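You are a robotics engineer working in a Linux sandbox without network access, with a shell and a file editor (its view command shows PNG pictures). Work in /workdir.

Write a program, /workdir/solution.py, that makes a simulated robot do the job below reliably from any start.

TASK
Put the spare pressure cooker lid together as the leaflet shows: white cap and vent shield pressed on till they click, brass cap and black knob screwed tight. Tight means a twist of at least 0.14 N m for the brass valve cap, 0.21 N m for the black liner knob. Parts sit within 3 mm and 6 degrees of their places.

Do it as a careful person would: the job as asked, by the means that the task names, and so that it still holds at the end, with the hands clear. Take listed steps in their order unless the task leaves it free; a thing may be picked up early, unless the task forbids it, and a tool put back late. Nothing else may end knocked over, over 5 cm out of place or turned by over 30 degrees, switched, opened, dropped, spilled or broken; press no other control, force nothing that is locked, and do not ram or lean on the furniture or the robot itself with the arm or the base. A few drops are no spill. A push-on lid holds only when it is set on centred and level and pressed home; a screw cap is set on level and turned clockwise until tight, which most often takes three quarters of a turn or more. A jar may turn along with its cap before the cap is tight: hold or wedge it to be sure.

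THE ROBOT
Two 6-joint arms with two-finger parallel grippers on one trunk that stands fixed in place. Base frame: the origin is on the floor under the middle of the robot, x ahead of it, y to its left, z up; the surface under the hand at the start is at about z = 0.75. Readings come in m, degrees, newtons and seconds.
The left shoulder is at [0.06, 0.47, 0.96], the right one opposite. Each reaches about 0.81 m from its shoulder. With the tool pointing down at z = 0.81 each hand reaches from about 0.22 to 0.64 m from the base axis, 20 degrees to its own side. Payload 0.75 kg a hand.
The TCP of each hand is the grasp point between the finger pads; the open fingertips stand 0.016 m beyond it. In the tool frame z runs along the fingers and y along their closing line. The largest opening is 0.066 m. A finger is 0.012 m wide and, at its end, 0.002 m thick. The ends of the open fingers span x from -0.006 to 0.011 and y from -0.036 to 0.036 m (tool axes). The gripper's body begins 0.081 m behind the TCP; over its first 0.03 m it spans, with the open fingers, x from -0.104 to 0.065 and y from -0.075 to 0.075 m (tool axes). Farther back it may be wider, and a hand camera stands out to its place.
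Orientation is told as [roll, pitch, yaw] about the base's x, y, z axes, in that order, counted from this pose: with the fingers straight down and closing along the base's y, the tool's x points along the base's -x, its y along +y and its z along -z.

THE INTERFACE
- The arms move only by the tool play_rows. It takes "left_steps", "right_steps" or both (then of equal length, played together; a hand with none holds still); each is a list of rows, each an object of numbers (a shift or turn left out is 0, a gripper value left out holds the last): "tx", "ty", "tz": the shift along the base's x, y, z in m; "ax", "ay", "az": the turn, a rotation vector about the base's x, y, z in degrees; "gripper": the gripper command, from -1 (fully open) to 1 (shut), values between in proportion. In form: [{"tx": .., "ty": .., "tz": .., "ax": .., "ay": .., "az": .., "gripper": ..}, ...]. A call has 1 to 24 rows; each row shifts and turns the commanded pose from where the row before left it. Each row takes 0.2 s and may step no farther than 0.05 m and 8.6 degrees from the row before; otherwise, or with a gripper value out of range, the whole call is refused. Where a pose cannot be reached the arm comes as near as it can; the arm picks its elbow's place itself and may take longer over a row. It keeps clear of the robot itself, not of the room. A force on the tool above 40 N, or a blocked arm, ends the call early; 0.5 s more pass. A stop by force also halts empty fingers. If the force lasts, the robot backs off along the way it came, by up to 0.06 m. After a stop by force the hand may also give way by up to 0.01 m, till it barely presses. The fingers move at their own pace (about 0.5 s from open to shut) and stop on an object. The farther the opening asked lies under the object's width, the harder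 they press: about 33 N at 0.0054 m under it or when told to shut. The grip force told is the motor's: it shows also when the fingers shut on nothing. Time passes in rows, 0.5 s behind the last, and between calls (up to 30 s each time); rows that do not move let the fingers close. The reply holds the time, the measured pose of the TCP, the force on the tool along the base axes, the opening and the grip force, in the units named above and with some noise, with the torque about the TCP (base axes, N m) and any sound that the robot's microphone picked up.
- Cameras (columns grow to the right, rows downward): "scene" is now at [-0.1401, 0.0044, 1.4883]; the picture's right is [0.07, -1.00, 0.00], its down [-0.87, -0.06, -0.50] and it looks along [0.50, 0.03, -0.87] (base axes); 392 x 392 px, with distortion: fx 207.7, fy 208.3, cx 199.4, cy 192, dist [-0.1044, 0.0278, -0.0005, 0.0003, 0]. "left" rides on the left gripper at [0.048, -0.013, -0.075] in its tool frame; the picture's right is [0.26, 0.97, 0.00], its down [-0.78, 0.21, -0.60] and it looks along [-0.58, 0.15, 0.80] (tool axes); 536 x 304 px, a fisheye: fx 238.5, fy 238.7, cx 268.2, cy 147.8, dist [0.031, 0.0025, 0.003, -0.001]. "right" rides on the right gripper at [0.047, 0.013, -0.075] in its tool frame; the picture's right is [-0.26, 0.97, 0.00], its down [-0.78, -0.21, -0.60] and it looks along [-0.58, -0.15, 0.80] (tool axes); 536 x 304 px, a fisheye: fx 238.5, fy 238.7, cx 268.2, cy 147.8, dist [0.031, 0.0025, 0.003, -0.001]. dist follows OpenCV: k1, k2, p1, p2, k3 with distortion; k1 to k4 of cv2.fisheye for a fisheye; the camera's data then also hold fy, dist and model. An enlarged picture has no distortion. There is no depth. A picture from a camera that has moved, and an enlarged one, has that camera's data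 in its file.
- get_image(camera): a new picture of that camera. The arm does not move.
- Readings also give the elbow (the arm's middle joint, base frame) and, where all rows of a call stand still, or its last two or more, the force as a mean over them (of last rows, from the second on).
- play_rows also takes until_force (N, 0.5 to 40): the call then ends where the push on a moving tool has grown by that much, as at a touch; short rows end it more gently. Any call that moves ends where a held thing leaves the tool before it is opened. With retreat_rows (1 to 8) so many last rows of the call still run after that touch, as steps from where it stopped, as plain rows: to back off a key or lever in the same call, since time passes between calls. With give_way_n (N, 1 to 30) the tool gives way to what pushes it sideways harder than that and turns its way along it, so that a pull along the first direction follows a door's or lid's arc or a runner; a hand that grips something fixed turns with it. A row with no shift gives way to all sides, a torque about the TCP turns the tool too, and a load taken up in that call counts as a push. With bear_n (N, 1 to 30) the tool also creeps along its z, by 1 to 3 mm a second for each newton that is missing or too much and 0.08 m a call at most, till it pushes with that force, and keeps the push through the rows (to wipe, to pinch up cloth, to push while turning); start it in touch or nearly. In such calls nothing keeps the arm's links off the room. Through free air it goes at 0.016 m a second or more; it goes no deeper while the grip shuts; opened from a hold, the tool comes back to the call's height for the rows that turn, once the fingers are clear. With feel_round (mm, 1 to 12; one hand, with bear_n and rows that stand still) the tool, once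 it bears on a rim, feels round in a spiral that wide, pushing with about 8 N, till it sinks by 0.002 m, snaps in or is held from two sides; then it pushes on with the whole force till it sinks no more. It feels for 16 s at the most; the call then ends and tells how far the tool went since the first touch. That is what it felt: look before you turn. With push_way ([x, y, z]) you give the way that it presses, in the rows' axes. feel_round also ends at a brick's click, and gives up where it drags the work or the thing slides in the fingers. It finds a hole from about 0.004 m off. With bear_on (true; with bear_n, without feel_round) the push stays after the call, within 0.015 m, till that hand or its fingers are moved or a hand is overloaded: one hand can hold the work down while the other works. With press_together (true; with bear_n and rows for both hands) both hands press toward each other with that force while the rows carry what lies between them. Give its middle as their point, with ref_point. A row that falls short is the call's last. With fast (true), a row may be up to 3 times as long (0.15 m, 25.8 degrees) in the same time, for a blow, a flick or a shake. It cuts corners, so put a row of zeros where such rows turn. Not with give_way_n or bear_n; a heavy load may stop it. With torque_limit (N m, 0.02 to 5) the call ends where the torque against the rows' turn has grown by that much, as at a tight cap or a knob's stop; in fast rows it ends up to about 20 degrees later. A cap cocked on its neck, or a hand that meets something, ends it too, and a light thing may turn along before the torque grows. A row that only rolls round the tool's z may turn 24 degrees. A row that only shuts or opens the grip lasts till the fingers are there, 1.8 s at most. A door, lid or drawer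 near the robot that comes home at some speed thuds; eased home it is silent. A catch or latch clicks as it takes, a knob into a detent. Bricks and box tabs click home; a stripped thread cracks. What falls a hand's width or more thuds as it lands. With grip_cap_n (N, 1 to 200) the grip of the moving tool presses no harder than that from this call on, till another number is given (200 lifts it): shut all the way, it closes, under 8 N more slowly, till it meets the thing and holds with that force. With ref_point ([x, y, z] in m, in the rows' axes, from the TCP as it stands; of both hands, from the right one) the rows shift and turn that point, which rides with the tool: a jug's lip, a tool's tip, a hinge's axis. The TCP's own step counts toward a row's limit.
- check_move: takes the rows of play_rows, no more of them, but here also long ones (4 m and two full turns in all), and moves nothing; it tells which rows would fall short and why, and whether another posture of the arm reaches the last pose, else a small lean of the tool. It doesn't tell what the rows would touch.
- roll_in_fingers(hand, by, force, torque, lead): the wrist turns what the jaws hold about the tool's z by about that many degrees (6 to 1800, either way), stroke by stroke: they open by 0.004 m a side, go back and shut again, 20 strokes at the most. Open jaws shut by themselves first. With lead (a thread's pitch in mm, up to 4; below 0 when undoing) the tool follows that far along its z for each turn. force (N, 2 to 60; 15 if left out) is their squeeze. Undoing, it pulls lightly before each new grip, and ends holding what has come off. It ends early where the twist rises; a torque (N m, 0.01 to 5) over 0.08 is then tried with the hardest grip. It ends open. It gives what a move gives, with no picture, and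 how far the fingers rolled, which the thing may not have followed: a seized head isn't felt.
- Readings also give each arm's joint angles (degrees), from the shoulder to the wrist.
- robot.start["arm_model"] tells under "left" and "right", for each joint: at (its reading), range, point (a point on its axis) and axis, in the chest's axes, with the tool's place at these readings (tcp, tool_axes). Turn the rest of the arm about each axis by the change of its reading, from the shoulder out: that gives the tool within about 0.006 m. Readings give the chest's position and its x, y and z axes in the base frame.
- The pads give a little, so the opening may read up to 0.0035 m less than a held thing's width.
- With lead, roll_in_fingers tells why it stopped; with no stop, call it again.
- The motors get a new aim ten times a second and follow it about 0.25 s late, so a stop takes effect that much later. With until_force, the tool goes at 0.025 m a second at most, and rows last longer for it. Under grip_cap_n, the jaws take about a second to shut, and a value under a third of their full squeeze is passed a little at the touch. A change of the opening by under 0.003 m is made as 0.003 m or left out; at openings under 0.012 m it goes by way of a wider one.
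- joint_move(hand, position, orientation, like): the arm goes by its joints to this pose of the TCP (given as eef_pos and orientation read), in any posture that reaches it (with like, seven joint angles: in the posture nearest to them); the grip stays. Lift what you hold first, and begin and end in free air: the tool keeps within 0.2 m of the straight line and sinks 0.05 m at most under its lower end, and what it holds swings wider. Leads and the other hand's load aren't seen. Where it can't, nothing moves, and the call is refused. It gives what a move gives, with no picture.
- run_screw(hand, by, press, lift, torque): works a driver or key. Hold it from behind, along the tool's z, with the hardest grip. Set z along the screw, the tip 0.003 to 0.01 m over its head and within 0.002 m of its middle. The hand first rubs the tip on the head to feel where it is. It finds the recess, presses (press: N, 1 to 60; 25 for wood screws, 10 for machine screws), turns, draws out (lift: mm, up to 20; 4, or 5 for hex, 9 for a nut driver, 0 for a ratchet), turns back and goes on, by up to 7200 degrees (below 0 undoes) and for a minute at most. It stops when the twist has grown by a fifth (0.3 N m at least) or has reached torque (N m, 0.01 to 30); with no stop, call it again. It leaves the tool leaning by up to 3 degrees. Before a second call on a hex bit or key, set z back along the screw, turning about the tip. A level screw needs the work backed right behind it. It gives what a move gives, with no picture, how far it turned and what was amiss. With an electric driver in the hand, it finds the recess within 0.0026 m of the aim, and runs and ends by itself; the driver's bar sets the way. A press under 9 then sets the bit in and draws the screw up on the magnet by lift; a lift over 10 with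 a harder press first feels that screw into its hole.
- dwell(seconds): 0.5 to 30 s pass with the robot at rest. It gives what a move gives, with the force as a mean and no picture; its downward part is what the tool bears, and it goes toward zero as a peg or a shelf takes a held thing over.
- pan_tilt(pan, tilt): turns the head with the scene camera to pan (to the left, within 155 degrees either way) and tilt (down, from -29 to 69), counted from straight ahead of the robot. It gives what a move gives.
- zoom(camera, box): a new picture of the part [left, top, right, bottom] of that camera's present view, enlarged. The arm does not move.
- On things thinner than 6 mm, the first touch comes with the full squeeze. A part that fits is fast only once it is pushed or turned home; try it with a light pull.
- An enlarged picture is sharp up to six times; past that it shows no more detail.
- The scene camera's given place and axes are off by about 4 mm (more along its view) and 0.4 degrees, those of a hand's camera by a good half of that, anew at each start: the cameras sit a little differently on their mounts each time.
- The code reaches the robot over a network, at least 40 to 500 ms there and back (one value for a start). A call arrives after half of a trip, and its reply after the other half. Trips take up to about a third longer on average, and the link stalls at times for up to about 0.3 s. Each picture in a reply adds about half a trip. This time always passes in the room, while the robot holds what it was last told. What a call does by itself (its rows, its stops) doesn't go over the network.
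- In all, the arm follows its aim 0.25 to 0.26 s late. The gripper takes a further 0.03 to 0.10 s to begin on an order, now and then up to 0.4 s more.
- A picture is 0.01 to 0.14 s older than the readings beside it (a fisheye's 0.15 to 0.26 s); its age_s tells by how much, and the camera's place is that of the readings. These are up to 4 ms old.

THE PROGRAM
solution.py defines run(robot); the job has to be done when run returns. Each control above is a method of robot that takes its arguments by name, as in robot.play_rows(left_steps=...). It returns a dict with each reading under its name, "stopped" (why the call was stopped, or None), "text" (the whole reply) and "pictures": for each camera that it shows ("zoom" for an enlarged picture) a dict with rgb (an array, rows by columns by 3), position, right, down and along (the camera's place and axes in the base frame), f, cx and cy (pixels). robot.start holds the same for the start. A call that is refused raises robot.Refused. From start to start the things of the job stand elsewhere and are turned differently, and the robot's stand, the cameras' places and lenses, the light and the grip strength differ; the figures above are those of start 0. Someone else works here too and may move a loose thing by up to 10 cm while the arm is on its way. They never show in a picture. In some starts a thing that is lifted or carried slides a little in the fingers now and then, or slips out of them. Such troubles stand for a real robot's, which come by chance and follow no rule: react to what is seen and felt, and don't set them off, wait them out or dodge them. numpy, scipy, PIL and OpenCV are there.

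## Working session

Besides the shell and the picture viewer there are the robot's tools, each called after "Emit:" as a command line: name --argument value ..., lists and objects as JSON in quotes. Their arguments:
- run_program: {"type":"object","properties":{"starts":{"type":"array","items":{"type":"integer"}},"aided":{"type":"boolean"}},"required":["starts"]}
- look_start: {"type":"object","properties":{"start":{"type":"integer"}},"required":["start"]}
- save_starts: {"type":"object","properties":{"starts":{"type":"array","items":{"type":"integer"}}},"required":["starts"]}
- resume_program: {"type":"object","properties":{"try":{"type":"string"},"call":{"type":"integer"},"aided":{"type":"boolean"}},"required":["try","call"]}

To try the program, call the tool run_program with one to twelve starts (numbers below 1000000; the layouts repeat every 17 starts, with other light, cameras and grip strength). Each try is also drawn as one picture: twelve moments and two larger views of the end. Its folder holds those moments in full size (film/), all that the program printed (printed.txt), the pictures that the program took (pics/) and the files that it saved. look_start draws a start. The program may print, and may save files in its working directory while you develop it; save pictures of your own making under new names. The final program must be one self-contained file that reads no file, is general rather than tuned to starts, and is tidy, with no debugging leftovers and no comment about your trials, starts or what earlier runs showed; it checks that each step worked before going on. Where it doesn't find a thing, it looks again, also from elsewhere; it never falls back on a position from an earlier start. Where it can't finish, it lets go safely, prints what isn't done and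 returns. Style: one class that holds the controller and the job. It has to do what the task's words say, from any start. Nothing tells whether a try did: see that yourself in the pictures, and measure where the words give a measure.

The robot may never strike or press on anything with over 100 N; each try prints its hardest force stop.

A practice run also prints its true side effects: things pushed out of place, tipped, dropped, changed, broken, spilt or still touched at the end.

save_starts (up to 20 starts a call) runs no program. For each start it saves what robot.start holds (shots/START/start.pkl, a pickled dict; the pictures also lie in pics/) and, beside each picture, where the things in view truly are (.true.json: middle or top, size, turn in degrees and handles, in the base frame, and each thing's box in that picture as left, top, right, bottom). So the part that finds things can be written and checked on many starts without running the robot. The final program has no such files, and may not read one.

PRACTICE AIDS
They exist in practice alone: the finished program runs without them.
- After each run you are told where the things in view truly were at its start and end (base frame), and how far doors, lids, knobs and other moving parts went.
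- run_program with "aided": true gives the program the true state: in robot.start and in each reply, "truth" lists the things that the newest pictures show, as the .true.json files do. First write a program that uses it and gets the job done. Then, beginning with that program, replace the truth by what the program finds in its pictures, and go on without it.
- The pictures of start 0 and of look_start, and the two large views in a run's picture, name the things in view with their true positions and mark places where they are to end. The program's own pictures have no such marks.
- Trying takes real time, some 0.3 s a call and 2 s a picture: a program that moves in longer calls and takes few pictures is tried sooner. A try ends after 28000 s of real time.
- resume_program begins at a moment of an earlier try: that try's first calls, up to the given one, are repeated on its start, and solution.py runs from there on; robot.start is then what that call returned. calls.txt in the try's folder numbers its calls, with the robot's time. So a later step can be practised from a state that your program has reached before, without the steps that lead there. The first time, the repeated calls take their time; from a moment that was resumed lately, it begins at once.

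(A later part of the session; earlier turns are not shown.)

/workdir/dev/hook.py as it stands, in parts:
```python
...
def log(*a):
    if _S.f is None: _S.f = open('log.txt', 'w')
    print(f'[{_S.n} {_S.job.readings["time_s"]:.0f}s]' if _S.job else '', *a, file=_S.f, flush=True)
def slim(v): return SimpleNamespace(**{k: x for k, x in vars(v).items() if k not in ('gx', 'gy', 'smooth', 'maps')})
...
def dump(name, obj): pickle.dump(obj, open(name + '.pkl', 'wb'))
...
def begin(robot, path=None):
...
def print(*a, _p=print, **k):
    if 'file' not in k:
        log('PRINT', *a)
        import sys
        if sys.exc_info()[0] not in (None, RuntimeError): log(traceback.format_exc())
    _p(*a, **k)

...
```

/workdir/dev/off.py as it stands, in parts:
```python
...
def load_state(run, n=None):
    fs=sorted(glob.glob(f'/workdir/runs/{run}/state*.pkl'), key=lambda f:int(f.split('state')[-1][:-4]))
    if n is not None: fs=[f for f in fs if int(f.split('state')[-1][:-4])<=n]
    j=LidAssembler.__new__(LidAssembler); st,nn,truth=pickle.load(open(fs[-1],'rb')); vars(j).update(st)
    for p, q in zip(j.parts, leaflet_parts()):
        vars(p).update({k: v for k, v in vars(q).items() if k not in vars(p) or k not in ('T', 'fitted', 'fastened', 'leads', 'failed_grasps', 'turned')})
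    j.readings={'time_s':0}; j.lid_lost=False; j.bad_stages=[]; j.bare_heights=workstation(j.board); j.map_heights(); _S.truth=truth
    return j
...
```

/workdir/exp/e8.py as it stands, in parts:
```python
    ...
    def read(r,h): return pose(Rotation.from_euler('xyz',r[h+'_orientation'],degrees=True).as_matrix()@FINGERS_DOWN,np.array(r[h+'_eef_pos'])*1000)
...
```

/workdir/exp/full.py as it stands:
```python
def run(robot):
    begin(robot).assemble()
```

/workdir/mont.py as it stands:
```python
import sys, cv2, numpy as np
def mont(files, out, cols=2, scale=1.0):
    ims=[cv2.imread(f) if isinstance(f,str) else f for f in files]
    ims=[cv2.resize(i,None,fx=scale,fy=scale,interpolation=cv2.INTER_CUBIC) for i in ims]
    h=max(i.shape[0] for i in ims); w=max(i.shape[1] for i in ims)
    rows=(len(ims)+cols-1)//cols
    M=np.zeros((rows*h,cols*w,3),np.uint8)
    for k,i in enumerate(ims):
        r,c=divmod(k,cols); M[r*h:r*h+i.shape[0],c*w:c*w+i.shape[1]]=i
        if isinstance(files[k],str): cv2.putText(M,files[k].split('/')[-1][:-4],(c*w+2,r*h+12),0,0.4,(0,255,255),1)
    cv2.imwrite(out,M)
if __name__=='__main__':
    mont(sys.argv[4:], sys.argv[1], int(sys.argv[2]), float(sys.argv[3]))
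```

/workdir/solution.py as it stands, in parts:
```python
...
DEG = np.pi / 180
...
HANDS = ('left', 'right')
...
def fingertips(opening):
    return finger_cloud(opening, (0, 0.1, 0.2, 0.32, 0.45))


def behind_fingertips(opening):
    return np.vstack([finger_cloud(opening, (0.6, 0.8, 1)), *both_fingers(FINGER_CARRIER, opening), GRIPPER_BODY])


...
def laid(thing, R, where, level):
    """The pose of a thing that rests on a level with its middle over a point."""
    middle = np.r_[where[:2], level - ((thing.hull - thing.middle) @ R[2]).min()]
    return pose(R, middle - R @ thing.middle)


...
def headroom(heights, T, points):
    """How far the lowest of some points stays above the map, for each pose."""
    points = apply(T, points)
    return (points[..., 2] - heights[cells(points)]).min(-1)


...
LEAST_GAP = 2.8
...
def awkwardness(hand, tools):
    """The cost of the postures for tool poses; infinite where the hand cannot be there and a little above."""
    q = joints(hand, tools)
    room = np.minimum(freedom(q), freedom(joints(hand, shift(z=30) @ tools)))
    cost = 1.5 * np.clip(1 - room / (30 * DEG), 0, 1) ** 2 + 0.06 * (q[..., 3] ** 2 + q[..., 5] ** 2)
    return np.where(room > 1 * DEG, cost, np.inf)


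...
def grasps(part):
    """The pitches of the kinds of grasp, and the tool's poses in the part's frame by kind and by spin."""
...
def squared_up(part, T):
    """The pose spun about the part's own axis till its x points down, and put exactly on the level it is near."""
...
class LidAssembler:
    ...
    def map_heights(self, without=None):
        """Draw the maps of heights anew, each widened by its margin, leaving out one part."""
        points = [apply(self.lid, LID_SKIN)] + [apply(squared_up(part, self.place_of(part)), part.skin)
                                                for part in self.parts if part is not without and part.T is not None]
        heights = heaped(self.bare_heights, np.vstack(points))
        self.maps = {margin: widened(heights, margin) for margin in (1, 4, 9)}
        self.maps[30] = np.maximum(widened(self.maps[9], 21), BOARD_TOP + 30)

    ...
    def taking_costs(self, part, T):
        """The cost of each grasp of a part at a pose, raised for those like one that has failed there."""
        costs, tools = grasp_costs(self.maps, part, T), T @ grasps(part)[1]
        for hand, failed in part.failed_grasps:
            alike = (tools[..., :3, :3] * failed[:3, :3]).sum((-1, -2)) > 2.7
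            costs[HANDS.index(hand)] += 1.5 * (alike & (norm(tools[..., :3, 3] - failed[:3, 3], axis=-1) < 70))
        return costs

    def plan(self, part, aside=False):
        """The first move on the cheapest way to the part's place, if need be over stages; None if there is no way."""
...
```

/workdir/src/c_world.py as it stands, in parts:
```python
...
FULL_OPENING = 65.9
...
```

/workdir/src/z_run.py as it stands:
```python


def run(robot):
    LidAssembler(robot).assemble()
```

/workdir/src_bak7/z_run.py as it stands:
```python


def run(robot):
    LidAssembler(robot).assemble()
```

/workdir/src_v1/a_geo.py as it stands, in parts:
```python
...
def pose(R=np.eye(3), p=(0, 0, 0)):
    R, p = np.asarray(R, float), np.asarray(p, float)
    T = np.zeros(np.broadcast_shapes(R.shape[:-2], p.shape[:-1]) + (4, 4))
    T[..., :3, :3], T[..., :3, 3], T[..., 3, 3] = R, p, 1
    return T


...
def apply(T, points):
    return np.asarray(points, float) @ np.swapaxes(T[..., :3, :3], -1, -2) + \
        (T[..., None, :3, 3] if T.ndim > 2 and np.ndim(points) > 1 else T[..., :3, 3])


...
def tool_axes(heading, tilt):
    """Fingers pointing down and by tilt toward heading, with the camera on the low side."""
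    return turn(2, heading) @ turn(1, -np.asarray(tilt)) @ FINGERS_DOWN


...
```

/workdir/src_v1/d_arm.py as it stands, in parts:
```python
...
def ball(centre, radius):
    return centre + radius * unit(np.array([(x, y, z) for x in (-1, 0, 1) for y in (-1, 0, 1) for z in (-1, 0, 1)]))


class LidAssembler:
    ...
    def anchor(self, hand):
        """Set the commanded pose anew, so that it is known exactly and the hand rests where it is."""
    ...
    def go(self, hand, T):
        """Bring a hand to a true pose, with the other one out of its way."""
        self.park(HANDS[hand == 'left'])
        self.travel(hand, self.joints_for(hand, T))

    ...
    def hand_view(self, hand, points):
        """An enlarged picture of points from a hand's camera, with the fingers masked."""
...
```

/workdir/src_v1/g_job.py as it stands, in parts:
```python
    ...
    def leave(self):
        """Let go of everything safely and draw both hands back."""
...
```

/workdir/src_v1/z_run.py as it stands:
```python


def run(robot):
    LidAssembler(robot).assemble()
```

```bash
cd /workdir; grep -h "PLAN\|PRINT\|inspect\|FITTED\|SITS\|released\|STOPPED" runs/045_start143/log.txt | cut -c1-200
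```

```text
[91 221s] inspect red float False (truth [435.  -2. 774.] tilt 180 yaw -85.0 @91)
[107 247s] inspect red float True [434.4   2.7 773.1] lean 179.2 (truth [435.  -2. 774.] tilt 180 yaw -85.0 @107)
[107 247s] PLAN red float left stage pitch 140 q pick [-43.  46.  84. -55.  30. -96.] put [ -66.   48.   89.   39.   81. -146.] [324.  169.6 756.2] lean 90.0 az 60 yaw 150.0
[136 304s]  released (truth [334. 171. 756.] tilt 90 yaw 149.0 @136)
[140 317s] inspect red float True [334.2 170.6 755.4] lean 89.9 (truth [334. 171. 756.] tilt 90 yaw 149.0 @140)
[140 317s] PLAN red float left stage pitch 50 q pick [-27.  36. 111. -54.  52. -44.] put [-50.  41. 103. -81.  44. 129.] [270.   0. 750.] lean 0.0 az -19 yaw -112.5
[169 374s]  released (truth [270.  -3. 762.] tilt 0 yaw -107.0 @169)
[173 385s] inspect red float True [272.9   0.3 761.6] lean 0.4 (truth [270.  -3. 762.] tilt 0 yaw -107.0 @173)
[173 385s] PLAN red float right last pitch 20 q pick [ 59.  40.  87.  25.  45. -78.] put [ 29.  40.  77. -10.  45.  28.] [ 569.4 -213.1  799.3] lean 0.0 az -174 yaw -112.5
[216 459s]  released (truth [ 568. -216.  811.] tilt 0 yaw 177.0 @216)
[218 462s] SITS red float -0.6 score 0.77 col 1.00 [ 0.5  0.2 -0.6 -0.3  0.8  0. ] (truth [ 568. -216.  811.] tilt 0 yaw 177.0 @218) (truth [ 538. -170.  797.] tilt 0 yaw -90.0 @218)
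[218 462s] FITTED red float real 340
[221 469s] inspect white cap True [ 346.3 -115.   760.8] lean 89.5 (truth [ 345. -117.  760.] tilt 90 yaw -115.0 @221)
[221 469s] PLAN white cap right stage pitch 80 q pick [47. 39. 90. 11. 55. 65.] put [ 55.  29. 109.  -1.  52.  -5.] [ 266.2 -186.5  760.2] lean 90.0 az 60 yaw -30.0
[241 505s]  released (truth [ 268. -184.  760.] tilt 90 yaw -30.0 @241)
[245 515s] inspect white cap True [ 268.  -180.5  760.1] lean 87.5 (truth [ 268. -184.  760.] tilt 90 yaw -30.0 @245)
[245 515s] PLAN white cap right last pitch 55 q pick [55. 43. 89. -2. 81. -3.] put [  11.   42.   88.   75.   50. -117.] [ 569.5 -213.   817.3] lean 0.3 az -92 yaw 75.1
[281 573s]  released (truth [ 568. -216.  823.] tilt 0 yaw -49.0 @281)
[283 575s] SITS white cap 0.2 score 0.79 col 1.00 [-0.2  0.2  0.2  0.8 -0.3 -0. ] (truth [ 568. -216.  823.] tilt 0 yaw -49.0 @283) (truth [ 538. -170.  797.] tilt 0 yaw -90.0 @283)
[283 575s] FITTED white cap real 434
```

```bash
cd /workdir; cat build.sh; ./build.sh; python3 tmp/lint.py; wc -l solution.py; md5sum solution.py; grep -n "dbg\|open(\|truth\|pickle" solution.py; cat src/0_head.py src/a_geo.py; grep -n "#" solution.py | cut -c1-170
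```

```text
#!/bin/bash
# usage: build.sh [extra files]; no arguments gives the final program
cd /workdir
if [ $# -eq 0 ]; then cat src/0_head.py src/[a-y]_*.py src/z_run.py | grep -v '^ *self.dbg = ' > solution.py
else cat src/0_head.py src/[a-y]_*.py "$@" > solution.py; fi
python3 -m py_compile solution.py
unused method __init__
unused run
attrs never read []
1962 lines; longest [120, 120, 120, 120, 120] over 120: 0
['        """Let each hand look at the lid from several postures, to learn how its readings differ from the truth."""']
1962 solution.py
67d66d8b31555ebdd2e39535a8735ed7  solution.py
1088:        """Let each hand look at the lid from several postures, to learn how its readings differ from the truth."""
"""Assemble the spare pressure cooker lid in the order of its leaflet."""
from types import SimpleNamespace

import cv2
import numpy as np
from numpy.linalg import inv, norm
from scipy.ndimage import maximum_filter1d
from scipy.optimize import least_squares
from scipy.spatial.transform import Rotation

# Lengths are in millimetres and angles in radians; poses are 4 x 4 matrices in the base frame.

DEG = np.pi / 180
UP = np.array([0.0, 0.0, 1.0])
HANDS = ('left', 'right')

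SHOULDER = {'left': np.array([60.0, 470.0, 960.0]), 'right': np.array([60.0, -470.0, 960.0])}
UPPER_ARM = np.array([59.55, 0.0, 300.0])
FOREARM, WRIST_TO_TCP = 300.0, 199.7
FINGERS_DOWN = np.diag([-1.0, 1.0, -1.0])


def turn(axis, angle):
    """Rotation about x, y or z (0, 1, 2); takes an array of angles too."""
    angle = np.asarray(angle, float)
    i, j = (axis + 1) % 3, (axis + 2) % 3
    R = np.zeros(angle.shape + (3, 3))
    R[..., axis, axis] = 1
    R[..., i, i] = R[..., j, j] = np.cos(angle)
    R[..., j, i], R[..., i, j] = np.sin(angle), -np.sin(angle)
    return R


def pose(R=np.eye(3), p=(0, 0, 0)):
    R, p = np.asarray(R, float), np.asarray(p, float)
    T = np.zeros(np.broadcast_shapes(R.shape[:-2], p.shape[:-1]) + (4, 4))
    T[..., :3, :3], T[..., :3, 3], T[..., 3, 3] = R, p, 1
    return T


def shift(x=0.0, y=0.0, z=0.0):
    return pose(p=(x, y, z))


def apply(T, points):
    return np.asarray(points, float) @ np.swapaxes(T[..., :3, :3], -1, -2) + \
        (T[..., None, :3, 3] if T.ndim > 2 and np.ndim(points) > 1 else T[..., :3, 3])


def unit(v):
    return v / (norm(v, axis=-1, keepdims=True) + 1e-12)


def wrap(angle):
    return (angle + np.pi) % (2 * np.pi) - np.pi


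def moved(T, step, pivot=(0, 0, 0)):
    """T shifted by step[:3] and turned by the vector step[3:] about a point given in its own frame."""
    R = Rotation.from_rotvec(step[3:]).as_matrix() @ T[:3, :3]
    return pose(R, apply(T, pivot) + step[:3] - R @ pivot)


def difference(T, T0, pivot=(0, 0, 0)):
    """The step with which moved() takes T0 to T."""
    return np.r_[apply(T, pivot) - apply(T0, pivot), Rotation.from_matrix(T[:3, :3] @ T0[:3, :3].T).as_rotvec()]


def swing(a, b):
    """The shortest rotation from direction a to direction b."""
    axis = np.cross(a, b)
    return Rotation.from_rotvec(unit(axis) * np.arctan2(norm(axis), np.dot(a, b))).as_matrix()


def lean(T):
    """Angle between the z axis of a pose and the vertical."""
    return np.arccos(np.clip(T[..., 2, 2], -1, 1))


def tool_axes(heading, tilt):
    """Fingers pointing down and by tilt toward heading, with the camera on the low side."""
    return turn(2, heading) @ turn(1, -np.asarray(tilt)) @ FINGERS_DOWN


def forward(hand, q):
    """Tool pose for six joint angles, with the joints' axes and points on them."""
    waist = turn(2, q[0])
    upper = waist @ turn(1, q[1])
    fore = upper @ turn(1, q[2] - np.pi / 2)
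    rolled = fore @ turn(0, q[3])
    bent = rolled @ turn(1, q[4])
    elbow = SHOULDER[hand] + upper @ UPPER_ARM
    wrist = elbow + fore[:, 0] * FOREARM
    T = pose(bent @ turn(0, q[5]) @ turn(1, -np.pi / 2) @ FINGERS_DOWN, wrist + bent[:, 0] * WRIST_TO_TCP)
    axes = np.array([UP, waist[:, 1], waist[:, 1], fore[:, 0], rolled[:, 1], bent[:, 0]])
    return T, axes, np.array([SHOULDER[hand], SHOULDER[hand], elbow, wrist, wrist, wrist])


def jacobian(hand, q, point=(0, 0, 0)):
    """Shift of a point of the tool, and the tool's turn, for a unit turn of each joint."""
    T, axes, origins = forward(hand, q)
    return np.c_[np.cross(axes, apply(T, point) - origins), axes].T


def joints(hand, T):
    """Joint angles (elbow up, wrist bent down) for tool poses; a pose too far off gives a stretched arm."""
    wrist = T[..., :3, 3] - WRIST_TO_TCP * T[..., :3, 2] - SHOULDER[hand]
    upper, span = norm(UPPER_ARM), norm(wrist, axis=-1)
    rise = np.arcsin(wrist[..., 2] / span)
    at_shoulder = np.arccos(np.clip((upper ** 2 + span ** 2 - FOREARM ** 2) / (2 * upper * span), -1, 1))
    at_wrist = np.arccos(np.clip((FOREARM ** 2 + span ** 2 - upper ** 2) / (2 * FOREARM * span), -1, 1))
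    waist = np.arctan2(wrist[..., 1], wrist[..., 0])
    shoulder = np.arctan2(UPPER_ARM[2], UPPER_ARM[0]) - rise - at_shoulder
    fore = turn(2, waist) @ turn(1, at_wrist - rise)
    M = np.swapaxes(fore, -1, -2) @ T[..., :3, :3] @ FINGERS_DOWN @ turn(1, np.pi / 2)
    return np.stack([waist, shoulder, np.pi / 2 - shoulder + at_wrist - rise, np.arctan2(M[..., 1, 0], -M[..., 2, 0]),
                     np.arccos(np.clip(M[..., 0, 0], -1, 1)), np.arctan2(M[..., 0, 1], M[..., 0, 2])], -1)
11:# Lengths are in millimetres and angles in radians; poses are 4 x 4 matrices in the base frame.
120:# Things are modelled as solids of revolution and found by laying their outlines on the edges in a picture.
122:# At a corner of a profile there shows its circle, the wall that follows it, or the circle where it is the silhouette.
380:# The gripper, in its tool frame; a finger's y is counted outward from its pad.
420:# The things of the job. The lid's frame lies in the middle of its floor, a part's in the middle of its underside.
523:# Telling things apart
621:# A map of heights, with a cell for each square millimetre
669:# Choosing grasps
709:    # A thin part that lies flat is taken with the very tips, and one that stands on its head further from that end.
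764:JOINT_STIFFNESS = np.array([43.0, 265.0, 227.0, 14.0, 52.0, 10.4])   # N m per radian, as it shows in a push
767:SNUG, WRIST_FRICTION = 0.12, 0.12   # N m
828:    # Readings
860:    # Motion
976:    # Pictures
1004:    # Calibration
1058:        for far in (0, -0.03, 0.03):   # the walls lie so close that one is easily taken for the next
1107:            for seen in sightings[-len(views):]:   # an early fit may have caught the wrong edges
1118:    # Finding things
1311:            for fit in fits:   # by its outline alone, the brass cap's mouth is easily taken for its dome
1406:    # Taking and putting
1439:        blind = 0.7 if part.large else np.inf   # pitched the other way, the camera does not see the seat
1481:        else:   # in the hand's shadow its colour tells little, so only its edges are rated
1513:        if part.keyed:   # it may also have spun about its hub
1535:            if self.held.part.keyed:   # what shows through the holes is good for a small correction only
1548:        if fit.score < 0.48:   # it slides and turns easily
1589:        if missed > 0.8:   # the tips may be pressing on something
1687:            if move.last and moving.keyed:   # once in the hand, it hides most of the lid
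1697:    # Fitting
1755:            T = pose(p=strayed * (-0.8, -0.8, 0)) @ T   # keeps the push straight
1853:            if difference(self.lid, lid)[5] < -10 * DEG:   # the lid turned along, so it is held down harder
```

Emit:
run_program --starts '[1015,1016,1017,1018,1019,1020,1021,1022,1027,1028,1029,1030]'

```text
start 1015: the program ran to its end; ended at 1502 s after 828 calls; force stops 0; side effects: none; picture: runs/046_start1015/film.png
truly, at the start (base frame, m): red float middle [0.438, 0.228, 0.774], turned -118.0 degrees; safety valve plunger middle [0.36, -0.093, 0.763], turned 53.0 degrees; blue sealing ring middle [0.581, 0.304, 0.772], turned -100.0 degrees; aluminum liner plate middle [0.569, -0.25, 0.771], turned -74.0 degrees; white float cap middle [0.36, 0.043, 0.757], turned -81.0 degrees; brass valve cap middle [0.35, -0.024, 0.764], turned 167.0 degrees; vent shield middle [0.352, -0.184, 0.762], turned 116.0 degrees; black liner knob middle [0.383, -0.367, 0.768], turned -44.0 degrees; spare cooker lid middle [0.538, -0.02, 0.797], turned -90.0 degrees; green prep board middle [0.563, -0.02, 0.762], turned -90.0 degrees
truly, at the end (base frame, m): red float middle [0.551, -0.088, 0.811], turned 143.0 degrees; safety valve plunger middle [0.471, -0.04, 0.811], turned 112.0 degrees; blue sealing ring middle [0.521, -0.041, 0.808], turned -103.0 degrees; aluminum liner plate middle [0.521, -0.041, 0.815], turned -91.0 degrees; white float cap middle [0.551, -0.088, 0.823], turned -54.0 degrees; brass valve cap middle [0.47, -0.04, 0.816], turned -154.0 degrees; vent shield middle [0.555, 0.002, 0.811], turned -179.0 degrees; black liner knob middle [0.522, -0.041, 0.834], turned 149.0 degrees; tray divider middle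 [0.373, 0.74, 0.788], turned -90.0 degrees; tray divider middle [0.338, 0.74, 0.788], turned -90.0 degrees; linen tray middle [0.583, 0.741, 0.775], turned -90.0 degrees
The lid is put together.

start 1016: the program ran to its end; ended at 1772 s after 894 calls; force stops 0; side effects: none; picture: runs/046_start1016/film.png
truly, at the start (base frame, m): red float middle [0.402, 0.014, 0.774], turned -37.0 degrees; safety valve plunger middle [0.355, -0.053, 0.763], turned 103.0 degrees; blue sealing ring middle [0.618, 0.403, 0.772], turned 67.0 degrees; aluminum liner plate middle [0.592, -0.196, 0.771], turned -12.0 degrees; white float cap middle [0.363, 0.289, 0.757], turned 166.0 degrees; brass valve cap middle [0.411, -0.209, 0.776], turned 144.0 degrees; vent shield middle [0.435, -0.284, 0.774], turned -22.0 degrees; black liner knob middle [0.355, -0.104, 0.76], turned 43.0 degrees; spare cooker lid middle [0.538, 0.03, 0.797], turned -90.0 degrees; green prep board middle [0.563, 0.03, 0.762], turned -90.0 degrees
truly, at the end (base frame, m): red float middle [0.552, -0.003, 0.811], turned -14.0 degrees; safety valve plunger middle [0.471, 0.045, 0.811], turned 78.0 degrees; blue sealing ring middle [0.523, 0.043, 0.808], turned -4.0 degrees; aluminum liner plate middle [0.523, 0.044, 0.815], turned -91.0 degrees; white float cap middle [0.552, -0.003, 0.823], turned -169.0 degrees; brass valve cap middle [0.471, 0.045, 0.816], turned -123.0 degrees; vent shield middle [0.556, 0.086, 0.811], turned 70.0 degrees; black liner knob middle [0.523, 0.043, 0.834], turned 49.0 degrees; tray divider middle [0.373, 0.791, 0.788], turned -90.0 degrees; tray divider middle [0.338, 0.791, 0.788], turned -90.0 degrees
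liner plate: the liner plate is no longer where it was
liner plate: the liner plate sits badly in the fingers
The lid is put together.

start 1017: the program ran to its end; ended at 1503 s after 810 calls; force stops 0; side effects: none; picture: runs/046_start1017/film.png
truly, at the start (base frame, m): red float middle [0.498, 0.072, 0.774], turned -84.0 degrees; safety valve plunger middle [0.369, -0.183, 0.763], turned 125.0 degrees; blue sealing ring middle [0.542, 0.258, 0.772], turned -107.0 degrees; aluminum liner plate middle [0.538, -0.342, 0.771], turned 171.0 degrees; white float cap middle [0.359, -0.14, 0.757], turned 75.0 degrees; brass valve cap middle [0.455, -0.528, 0.763], turned 9.0 degrees; vent shield middle [0.341, -0.236, 0.762], turned 59.0 degrees; black liner knob middle [0.36, -0.401, 0.76], turned -87.0 degrees; spare cooker lid middle [0.538, -0.07, 0.797], turned -90.0 degrees; green prep board middle [0.563, -0.07, 0.762], turned -90.0 degrees
truly, at the end (base frame, m): red float middle [0.557, -0.124, 0.811], turned 80.0 degrees; safety valve plunger middle [0.475, -0.08, 0.811], turned -153.0 degrees; blue sealing ring middle [0.526, -0.079, 0.808], turned -51.0 degrees; aluminum liner plate middle [0.526, -0.078, 0.815], turned -88.0 degrees; white float cap middle [0.557, -0.124, 0.823], turned -119.0 degrees; brass valve cap middle [0.475, -0.08, 0.816], turned 171.0 degrees; vent shield middle [0.558, -0.034, 0.811], turned -32.0 degrees; black liner knob middle [0.527, -0.079, 0.834], turned 172.0 degrees; tray divider middle [0.373, 0.691, 0.788], turned -90.0 degrees; tray divider middle [0.338, 0.691, 0.788], turned -90.0 degrees; linen tray middle [0.583, 0.691, 0.775], turned -90.0 degrees
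sealing ring: the left arm was stopped: stopped in row 6 (left hand): the held thing left the tool; the commanded pose is now the measured one
sealing ring: the left arm was stopped: stopped in row 5 (left hand): the held thing left the tool; the commanded pose is now the measured one
The lid is put together.

start 1018: the program ran to its end; ended at 1707 s after 868 calls; force stops 0; side effects: none; picture: runs/046_start1018/film.png
truly, at the start (base frame, m): red float middle [0.374, -0.076, 0.762], turned 112.0 degrees; safety valve plunger middle [0.352, 0.006, 0.763], turned -178.0 degrees; blue sealing ring middle [0.608, 0.349, 0.772], turned -175.0 degrees; aluminum liner plate middle [0.576, -0.344, 0.771], turned 36.0 degrees; white float cap middle [0.453, 0.289, 0.769], turned 69.0 degrees; brass valve cap middle [0.361, -0.264, 0.763], turned -84.0 degrees; vent shield middle [0.427, -0.191, 0.774], turned -31.0 degrees; black liner knob middle [0.354, -0.187, 0.76], turned 62.0 degrees; spare cooker lid middle [0.538, 0.03, 0.797], turned -90.0 degrees; green prep board middle [0.563, 0.03, 0.762], turned -90.0 degrees
truly, at the end (base frame, m): red float middle [0.554, -0.002, 0.811], turned 167.0 degrees; safety valve plunger middle [0.472, 0.043, 0.811], turned 148.0 degrees; blue sealing ring middle [0.523, 0.044, 0.808], turned 119.0 degrees; aluminum liner plate middle [0.524, 0.044, 0.815], turned -89.0 degrees; white float cap middle [0.554, -0.002, 0.823], turned -20.0 degrees; brass valve cap middle [0.472, 0.043, 0.816], turned 95.0 degrees; vent shield middle [0.555, 0.088, 0.811], turned 42.0 degrees; black liner knob middle [0.524, 0.044, 0.834], turned 125.0 degrees; tray divider middle [0.373, 0.791, 0.788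], turned -90.0 degrees; tray divider middle [0.338, 0.791, 0.788], turned -90.0 degrees
The lid is put together.

start 1019: the program ran to its end; ended at 1417 s after 773 calls; force stops 0; side effects: none; picture: runs/046_start1019/film.png
truly, at the start (base frame, m): red float middle [0.36, -0.053, 0.762], turned 103.0 degrees; safety valve plunger middle [0.386, -0.269, 0.763], turned 148.0 degrees; blue sealing ring middle [0.599, 0.295, 0.772], turned 93.0 degrees; aluminum liner plate middle [0.683, -0.389, 0.771], turned -173.0 degrees; white float cap middle [0.381, -0.017, 0.757], turned 171.0 degrees; brass valve cap middle [0.455, -0.372, 0.776], turned 113.0 degrees; vent shield middle [0.366, -0.317, 0.763], turned 86.0 degrees; black liner knob middle [0.435, -0.501, 0.767], turned 106.0 degrees; spare cooker lid middle [0.538, -0.07, 0.797], turned -90.0 degrees; green prep board middle [0.563, -0.07, 0.762], turned -90.0 degrees
truly, at the end (base frame, m): red float middle [0.561, -0.115, 0.811], turned 145.0 degrees; safety valve plunger middle [0.476, -0.075, 0.811], turned -110.0 degrees; blue sealing ring middle [0.528, -0.072, 0.808], turned 37.0 degrees; aluminum liner plate middle [0.528, -0.071, 0.815], turned -85.0 degrees; white float cap middle [0.561, -0.115, 0.823], turned -148.0 degrees; brass valve cap middle [0.476, -0.075, 0.816], turned -125.0 degrees; vent shield middle [0.556, -0.025, 0.811], turned -116.0 degrees; black liner knob middle [0.527, -0.072, 0.834], turned -154.0 degrees; tray divider middle [0.373, 0.691, 0.788], turned -90.0 degrees; tray divider middle [0.338, 0.691, 0.788], turned -90.0 degrees; linen tray middle [0.583, 0.691, 0.775], turned -90.0 degrees
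The lid is put together.

start 1020: the program ran to its end; ended at 1691 s after 868 calls; force stops 0; side effects: none; picture: runs/046_start1020/film.png
truly, at the start (base frame, m): red float middle [0.37, 0.121, 0.762], turned -53.0 degrees; safety valve plunger middle [0.347, -0.219, 0.763], turned -154.0 degrees; blue sealing ring middle [0.603, 0.408, 0.772], turned 79.0 degrees; aluminum liner plate middle [0.648, -0.308, 0.771], turned -8.0 degrees; white float cap middle [0.395, 0.038, 0.769], turned 148.0 degrees; brass valve cap middle [0.456, -0.164, 0.776], turned 66.0 degrees; vent shield middle [0.347, -0.237, 0.762], turned 35.0 degrees; black liner knob middle [0.366, -0.382, 0.76], turned -46.0 degrees; spare cooker lid middle [0.538, 0.03, 0.797], turned -90.0 degrees; green prep board middle [0.563, 0.03, 0.762], turned -90.0 degrees
truly, at the end (base frame, m): red float middle [0.536, -0.012, 0.811], turned -73.0 degrees; safety valve plunger middle [0.467, 0.05, 0.811], turned -69.0 degrees; blue sealing ring middle [0.517, 0.04, 0.808], turned -2.0 degrees; aluminum liner plate middle [0.517, 0.04, 0.815], turned -101.0 degrees; white float cap middle [0.536, -0.012, 0.823], turned 158.0 degrees; brass valve cap middle [0.466, 0.05, 0.816], turned 4.0 degrees; vent shield middle [0.558, 0.075, 0.811], turned -162.0 degrees; black liner knob middle [0.517, 0.039, 0.834], turned 54.0 degrees; tray divider middle [0.373, 0.791, 0.788], turned -90.0 degrees; tray divider middle [0.338, 0.791, 0.788], turned -90.0 degrees
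The lid is put together.

start 1021: the program ran to its end; ended at 1476 s after 787 calls; force stops 0; side effects: none; picture: runs/046_start1021/film.png
truly, at the start (base frame, m): red float middle [0.377, -0.099, 0.762], turned 85.0 degrees; safety valve plunger middle [0.381, -0.285, 0.763], turned -165.0 degrees; blue sealing ring middle [0.544, 0.285, 0.772], turned -171.0 degrees; aluminum liner plate middle [0.607, -0.395, 0.771], turned 14.0 degrees; white float cap middle [0.351, -0.028, 0.76], turned 63.0 degrees; brass valve cap middle [0.341, 0.013, 0.764], turned 46.0 degrees; vent shield middle [0.349, -0.231, 0.762], turned 52.0 degrees; black liner knob middle [0.414, -0.365, 0.772], turned -112.0 degrees; spare cooker lid middle [0.538, -0.07, 0.797], turned -90.0 degrees; green prep board middle [0.563, -0.07, 0.762], turned -90.0 degrees
truly, at the end (base frame, m): red float middle [0.56, -0.114, 0.811], turned 141.0 degrees; safety valve plunger middle [0.477, -0.071, 0.811], turned -54.0 degrees; blue sealing ring middle [0.529, -0.07, 0.808], turned 124.0 degrees; aluminum liner plate middle [0.529, -0.069, 0.815], turned -86.0 degrees; white float cap middle [0.56, -0.114, 0.823], turned -175.0 degrees; brass valve cap middle [0.476, -0.071, 0.816], turned 63.0 degrees; vent shield middle [0.558, -0.024, 0.811], turned 121.0 degrees; black liner knob middle [0.528, -0.069, 0.834], turned 154.0 degrees; tray divider middle [0.373, 0.691, 0.788], turned -90.0 degrees; tray divider middle [0.338, 0.691, 0.788], turned -90.0 degrees; linen tray middle [0.583, 0.691, 0.775], turned -90.0 degrees
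The lid is put together.

start 1022: the program ran to its end; ended at 1825 s after 984 calls; force stops 0; side effects: none; picture: runs/046_start1022/film.png
truly, at the start (base frame, m): red float middle [0.341, 0.161, 0.762], turned 95.0 degrees; safety valve plunger middle [0.423, -0.325, 0.775], turned 126.0 degrees; blue sealing ring middle [0.661, 0.367, 0.772], turned 90.0 degrees; aluminum liner plate middle [0.585, -0.216, 0.771], turned -82.0 degrees; white float cap middle [0.356, 0.26, 0.757], turned -56.0 degrees; brass valve cap middle [0.36, -0.128, 0.763], turned 89.0 degrees; vent shield middle [0.379, -0.364, 0.762], turned 127.0 degrees; black liner knob middle [0.444, -0.44, 0.76], turned 176.0 degrees; spare cooker lid middle [0.538, 0.03, 0.797], turned -90.0 degrees; green prep board middle [0.563, 0.03, 0.762], turned -90.0 degrees
truly, at the end (base frame, m): red float middle [0.551, -0.003, 0.811], turned 61.0 degrees; blue sealing ring middle [0.522, 0.043, 0.808], turned 47.0 degrees; aluminum liner plate middle [0.522, 0.043, 0.815], turned -91.0 degrees; white float cap middle [0.551, -0.003, 0.823], turned 137.0 degrees; brass valve cap middle [0.469, 0.043, 0.816], turned 109.0 degrees; vent shield middle [0.554, 0.086, 0.811], turned -121.0 degrees; black liner knob middle [0.521, 0.043, 0.834], turned -125.0 degrees; tray divider middle [0.373, 0.791, 0.788], turned -90.0 degrees; tray divider middle [0.338, 0.791, 0.788], turned -90.0 degrees
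The lid is put together.

start 1027: the program ran to its end; ended at 1446 s after 794 calls; force stops 0; side effects: none; picture: runs/046_start1027/film.png
truly, at the start (base frame, m): red float middle [0.479, 0.032, 0.774], turned -16.0 degrees; safety valve plunger middle [0.515, -0.011, 0.775], turned 35.0 degrees; blue sealing ring middle [0.611, 0.181, 0.772], turned 12.0 degrees; aluminum liner plate middle [0.628, -0.392, 0.771], turned -90.0 degrees; white float cap middle [0.345, -0.117, 0.76], turned -115.0 degrees; brass valve cap middle [0.4, -0.506, 0.776], turned 86.0 degrees; vent shield middle [0.353, -0.229, 0.762], turned -165.0 degrees; black liner knob middle [0.406, -0.366, 0.772], turned 168.0 degrees; spare cooker lid middle [0.538, -0.17, 0.797], turned -90.0 degrees; green prep board middle [0.563, -0.17, 0.762], turned -90.0 degrees
truly, at the end (base frame, m): red float middle [0.545, -0.224, 0.811], turned 26.0 degrees; safety valve plunger middle [0.468, -0.171, 0.811], turned 0.0 degrees; blue sealing ring middle [0.519, -0.176, 0.808], turned -101.0 degrees; aluminum liner plate middle [0.519, -0.176, 0.815], turned -95.0 degrees; white float cap middle [0.545, -0.224, 0.823], turned -59.0 degrees; brass valve cap middle [0.468, -0.171, 0.816], turned -175.0 degrees; vent shield middle [0.556, -0.135, 0.811], turned -103.0 degrees; black liner knob middle [0.52, -0.176, 0.834], turned 30.0 degrees; tray divider middle [0.373, 0.591, 0.788], turned -90.0 degrees; tray divider middle [0.338, 0.591, 0.788], turned -90.0 degrees; linen tray middle [0.583, 0.591, 0.775], turned -90.0 degrees
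The lid is put together.

start 1028: the program ran to its end; ended at 378 s after 199 calls; force stops 0; side effects: none; picture: runs/046_start1028/film.png
truly, at the start (base frame, m): red float middle [0.337, 0.018, 0.762], turned -12.0 degrees; safety valve plunger middle [0.359, -0.123, 0.763], turned 50.0 degrees; blue sealing ring middle [0.598, 0.185, 0.772], turned 165.0 degrees; aluminum liner plate middle [0.61, -0.441, 0.771], turned 142.0 degrees; white float cap middle [0.396, -0.119, 0.769], turned -134.0 degrees; brass valve cap middle [0.371, -0.3, 0.763], turned 86.0 degrees; vent shield middle [0.43, -0.23, 0.774], turned -128.0 degrees; black liner knob middle [0.367, -0.411, 0.76], turned 7.0 degrees; spare cooker lid middle [0.538, -0.07, 0.797], turned -90.0 degrees
truly, at the end (base frame, m): red float middle [0.568, -0.116, 0.811], turned 3.0 degrees; safety valve plunger middle [0.359, -0.123, 0.763], turned 50.0 degrees; blue sealing ring middle [0.598, 0.185, 0.772], turned 165.0 degrees; aluminum liner plate middle [0.61, -0.441, 0.771], turned 141.0 degrees; white float cap middle [0.443, -0.147, 0.769], turned -121.0 degrees; brass valve cap middle [0.371, -0.3, 0.763], turned 86.0 degrees; vent shield middle [0.43, -0.23, 0.774], turned -128.0 degrees; black liner knob middle [0.367, -0.411, 0.76], turned 7.0 degrees; tray divider middle [0.373, 0.691, 0.788], turned -90.0 degrees; tray divider middle [0.338, 0.691, 0.788], turned -90.0 degrees; linen tray middle [0.583, 0.691, 0.775], turned -90.0 degrees
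white cap: no hand can bring the white cap to its place
white cap: no hand can bring the white cap to its place
white cap: no hand can bring the white cap to its place
white cap: no hand can bring the white cap to its place
white cap: no hand can bring the white cap to its place
white cap: no hand can bring the white cap to its place
white cap: no hand can bring the white cap to its place
white cap: no hand can bring the white cap to its place
the white cap could not be fitted
Not fitted: white cap, plunger, brass cap, vent shield, sealing ring, liner plate, black knob

start 1029: the program ran to its end; ended at 1772 s after 881 calls; force stops 0; side effects: none; picture: runs/046_start1029/film.png
truly, at the start (base frame, m): red float middle [0.355, 0.22, 0.762], turned -163.0 degrees; safety valve plunger middle [0.368, -0.183, 0.755], turned 87.0 degrees; blue sealing ring middle [0.558, 0.363, 0.772], turned -117.0 degrees; aluminum liner plate middle [0.608, -0.304, 0.771], turned 101.0 degrees; white float cap middle [0.401, 0.08, 0.769], turned 110.0 degrees; brass valve cap middle [0.356, 0.026, 0.764], turned 92.0 degrees; vent shield middle [0.357, -0.264, 0.762], turned -61.0 degrees; black liner knob middle [0.457, -0.167, 0.772], turned 141.0 degrees; spare cooker lid middle [0.538, 0.03, 0.797], turned -90.0 degrees; green prep board middle [0.563, 0.03, 0.762], turned -90.0 degrees
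truly, at the end (base frame, m): red float middle [0.526, -0.017, 0.811], turned 97.0 degrees; safety valve plunger middle [0.46, 0.049, 0.811], turned 83.0 degrees; blue sealing ring middle [0.51, 0.035, 0.808], turned -97.0 degrees; aluminum liner plate middle [0.509, 0.035, 0.815], turned -105.0 degrees; white float cap middle [0.526, -0.017, 0.823], turned 48.0 degrees; brass valve cap middle [0.459, 0.049, 0.816], turned -101.0 degrees; vent shield middle [0.552, 0.069, 0.811], turned -1.0 degrees; black liner knob middle [0.51, 0.035, 0.834], turned 64.0 degrees; tray divider middle [0.373, 0.791, 0.788], turned -90.0 degrees; tray divider middle [0.338, 0.791, 0.788], turned -90.0 degrees
The lid is put together.

start 1030: the program ran to its end; ended at 2060 s after 931 calls; force stops 0; side effects: none; picture: runs/046_start1030/film.png
truly, at the start (base frame, m): red float middle [0.373, -0.02, 0.756], turned 93.0 degrees; safety valve plunger middle [0.381, 0.039, 0.763], turned 77.0 degrees; blue sealing ring middle [0.569, 0.405, 0.772], turned -81.0 degrees; aluminum liner plate middle [0.642, -0.252, 0.771], turned -1.0 degrees; white float cap middle [0.415, 0.183, 0.769], turned 122.0 degrees; brass valve cap middle [0.36, 0.096, 0.763], turned -84.0 degrees; vent shield middle [0.342, -0.106, 0.762], turned 168.0 degrees; black liner knob middle [0.349, -0.295, 0.76], turned 152.0 degrees; spare cooker lid middle [0.538, 0.03, 0.797], turned -90.0 degrees; green prep board middle [0.563, 0.03, 0.762], turned -90.0 degrees
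truly, at the end (base frame, m): red float middle [0.555, 0.002, 0.811], turned -127.0 degrees; safety valve plunger middle [0.473, 0.048, 0.811], turned 37.0 degrees; blue sealing ring middle [0.525, 0.048, 0.808], turned 160.0 degrees; aluminum liner plate middle [0.525, 0.048, 0.815], turned -89.0 degrees; white float cap middle [0.555, 0.002, 0.823], turned 47.0 degrees; brass valve cap middle [0.473, 0.048, 0.816], turned 89.0 degrees; vent shield middle [0.557, 0.091, 0.811], turned 174.0 degrees; black liner knob middle [0.525, 0.047, 0.834], turned -129.0 degrees; tray divider middle [0.373, 0.791, 0.788], turned -90.0 degrees; tray divider middle [0.338, 0.791, 0.788], turned -90.0 degrees
red float: the red float does not go into its seat
The lid is put together.
```

```bash
cd /workdir; cp solution.py final_v2.py; cp -r src src_v2; ./build.sh dev/hook.py exp/full.py; ls runs/046_start1028/pics | tail -30 | tr '\n' ' '; cat > tmp/t1028.py <<'E'
exec(open('dev/off.py').read())
j=load_state('044_start161')
j.parts[0].fitted=True
p=j.parts[1]
p.T=laid(p,np.eye(3),j.lid[:3,3]+np.array([-95,-77,0]),762)
j.map_heights(without=p)
pitch,holds=grasps(p)
c=j.taking_costs(p,squared_up(p,p.T))
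for h in (0,1): print(HANDS[h],[(round(a/DEG),round(float(x),1)) for a,x in zip(pitch,c[h].min(-1)) if np.isfinite(x)])
tools=p.T@holds
op=p.width+2*LEAST_GAP
for k in range(16,41,1):
    t=tools[k]; tips=headroom(j.maps[1],t,fingertips(op)); body_=headroom(j.maps[9],t,behind_fingertips(op))
    ok=(tips>.5)&(body_>3)
    print(round(pitch[k]/DEG),'tips ok',(tips>.5).sum(),'body ok',(body_>3).sum(),'both',ok.sum(),'awk',[np.isfinite(awkwardness(h,t))[ok].sum() for h in HANDS])
print(j.plan(p))
E
python3 tmp/t1028.py; python3 mont.py tmp/m.jpg 3 0.9 $(ls runs/046_start1028/pics/*zoom.png | tail -5) runs/046_start1028/film/11*.png
```

```text
161_zoom.json 161_zoom.png 167_zoom.json 167_zoom.png 171_zoom.json 171_zoom.png 172_zoom.json 172_zoom.png 174_zoom.json 174_zoom.png 175_zoom.json 175_zoom.png 186_zoom.json 186_zoom.png 188_zoom.json 188_zoom.png 193_zoom.json 193_zoom.png 199_zoom.json 199_zoom.png 204_zoom.json 204_zoom.png 209_zoom.json 209_zoom.png 215_zoom.json 215_zoom.png 220_zoom.json 220_zoom.png 225_zoom.json 225_zoom.png left []
right []
-60 tips ok 0 body ok 0 both 0 awk [np.int64(0), np.int64(0)]
-55 tips ok 0 body ok 0 both 0 awk [np.int64(0), np.int64(0)]
-50 tips ok 0 body ok 0 both 0 awk [np.int64(0), np.int64(0)]
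-45 tips ok 0 body ok 1 both 0 awk [np.int64(0), np.int64(0)]
-40 tips ok 0 body ok 0 both 0 awk [np.int64(0), np.int64(0)]
-35 tips ok 0 body ok 2 both 0 awk [np.int64(0), np.int64(0)]
-30 tips ok 0 body ok 0 both 0 awk [np.int64(0), np.int64(0)]
-25 tips ok 0 body ok 0 both 0 awk [np.int64(0), np.int64(0)]
-20 tips ok 0 body ok 0 both 0 awk [np.int64(0), np.int64(0)]
-15 tips ok 0 body ok 0 both 0 awk [np.int64(0), np.int64(0)]
-10 tips ok 0 body ok 0 both 0 awk [np.int64(0), np.int64(0)]
-5 tips ok 0 body ok 0 both 0 awk [np.int64(0), np.int64(0)]
0 tips ok 0 body ok 0 both 0 awk [np.int64(0), np.int64(0)]
5 tips ok 0 body ok 0 both 0 awk [np.int64(0), np.int64(0)]
10 tips ok 0 body ok 0 both 0 awk [np.int64(0), np.int64(0)]
15 tips ok 0 body ok 0 both 0 awk [np.int64(0), np.int64(0)]
20 tips ok 0 body ok 0 both 0 awk [np.int64(0), np.int64(0)]
25 tips ok 0 body ok 0 both 0 awk [np.int64(0), np.int64(0)]
30 tips ok 0 body ok 0 both 0 awk [np.int64(0), np.int64(0)]
35 tips ok 0 body ok 0 both 0 awk [np.int64(0), np.int64(0)]
40 tips ok 0 body ok 1 both 0 awk [np.int64(0), np.int64(0)]
45 tips ok 0 body ok 3 both 0 awk [np.int64(0), np.int64(0)]
50 tips ok 0 body ok 1 both 0 awk [np.int64(0), np.int64(0)]
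55 tips ok 0 body ok 2 both 0 awk [np.int64(0), np.int64(0)]
60 tips ok 0 body ok 1 both 0 awk [np.int64(0), np.int64(0)]
None
```

View /workdir/tmp/m.jpg

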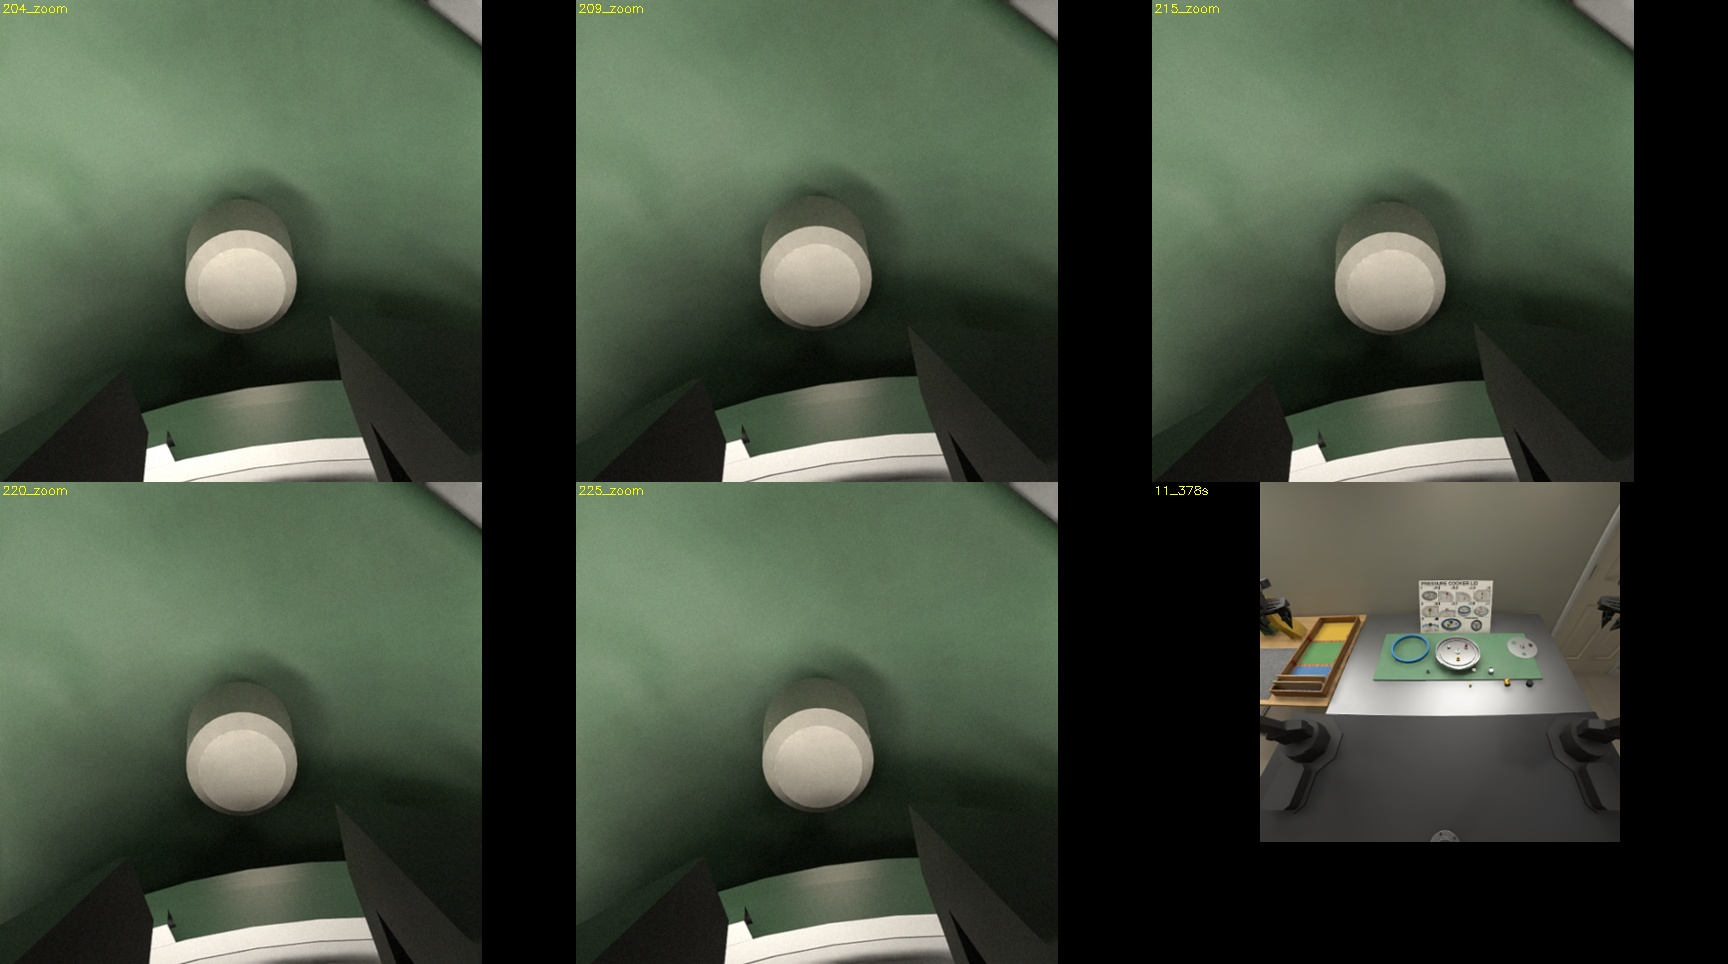

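```bash
cd /workdir; cat > exp/under.py <<'E'
def run(robot):
    j = begin(robot, '/workdir/runs/044_start161/state87.pkl')
    for hand in HANDS: j.anchor(hand)
    cloud = np.vstack([fingertips(FULL_OPENING), behind_fingertips(FULL_OPENING)])
    n = 0
    for az in (180, 135, 225, 90, 270):
        best = None
        for hand in HANDS:
            for da in np.arange(-30, 31, 7.5):
                for tilt in np.arange(20, 61, 5):
                    for r in (130, 150, 170, 190):
                        for z in (785, 800, 815, 830):
                            at = np.r_[j.lid[:2, 3] + r * np.array([np.cos(az * DEG), np.sin(az * DEG)]), z]
                            T = pose(tool_axes((az + 180 + da) * DEG, tilt * DEG), at)
                            if headroom(j.maps[9], T, cloud) < 10: continue
                            c = awkwardness(hand, T[None])[0] * 10 + apply(T, j.arms[hand].mount[:3, 3])[2] + abs(da) * .2
                            if np.isfinite(c) and (best is None or c < best[0]): best = c, hand, T
        if best is None: continue
        _, hand, T = best
        j.go(hand, T)
        v = j.hand_view(hand, ball(j.lid[:3, 3] - (0, 0, 20), 130))
        log('eye', az, v.T[:3, 3] - j.lid[:3, 3])
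        dump(f'under{n}', slim(v)); n += 1
        g = (255 * (v.rgb[:, :, ::-1] / 255.) ** .6).astype(np.uint8)
        cv2.imwrite(f'under{n}.jpg', g)
    j.leave()
E
ls runs/044_start161/state*; ./build.sh dev/hook.py exp/under.py
```

```text
runs/044_start161/state87.pkl
```

Emit:
resume_program --try "044_start161" --call 87 --aided true

```text
start 161: the program ran to its end; ended at 295 s after 32 calls; force stops 0; side effects: none; picture: runs/047_start161/film.png
truly, at the start (base frame, m): red float middle [0.337, 0.018, 0.762], turned -12.0 degrees; safety valve plunger middle [0.359, -0.123, 0.763], turned 50.0 degrees; blue sealing ring middle [0.598, 0.185, 0.772], turned 165.0 degrees; aluminum liner plate middle [0.61, -0.441, 0.771], turned 142.0 degrees; white float cap middle [0.396, -0.119, 0.769], turned -134.0 degrees; brass valve cap middle [0.371, -0.3, 0.763], turned 86.0 degrees; vent shield middle [0.43, -0.23, 0.774], turned -128.0 degrees; black liner knob middle [0.367, -0.411, 0.76], turned 7.0 degrees; spare cooker lid middle [0.538, -0.07, 0.797], turned -90.0 degrees; green prep board middle [0.563, -0.07, 0.762], turned -90.0 degrees
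truly, at the end (base frame, m): red float middle [0.337, 0.018, 0.762], turned -12.0 degrees; safety valve plunger middle [0.359, -0.123, 0.763], turned 50.0 degrees; blue sealing ring middle [0.598, 0.185, 0.772], turned 165.0 degrees; aluminum liner plate middle [0.61, -0.441, 0.771], turned 142.0 degrees; white float cap middle [0.396, -0.119, 0.769], turned -134.0 degrees; brass valve cap middle [0.371, -0.3, 0.763], turned 86.0 degrees; vent shield middle [0.43, -0.23, 0.774], turned -128.0 degrees; black liner knob middle [0.367, -0.411, 0.76], turned 7.0 degrees; tray divider middle [0.373, 0.691, 0.788], turned -90.0 degrees; tray divider middle [0.338, 0.691, 0.788], turned -90.0 degrees; linen tray middle [0.583, 0.691, 0.775], turned -90.0 degrees
```

```bash
cd /workdir; grep eye runs/047_start161/log.txt; python3 mont.py tmp/m.jpg 3 0.7 runs/047_start161/under*.jpg; python3 -c "
import cv2;print(cv2.imread('tmp/m.jpg').shape)"
```

```text
[94 217s] eye 180 [-262.5    15.05    0.  ]
[99 235s] eye 135 [-211.55  129.2     3.1 ]
[104 252s] eye 225 [-157.2  -202.89    8.65]
[109 268s] eye 90 [-24.56 274.61   8.81]
[114 283s] eye 270 [ -15.16 -278.7    -0.57]
(750, 1125, 3)
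```

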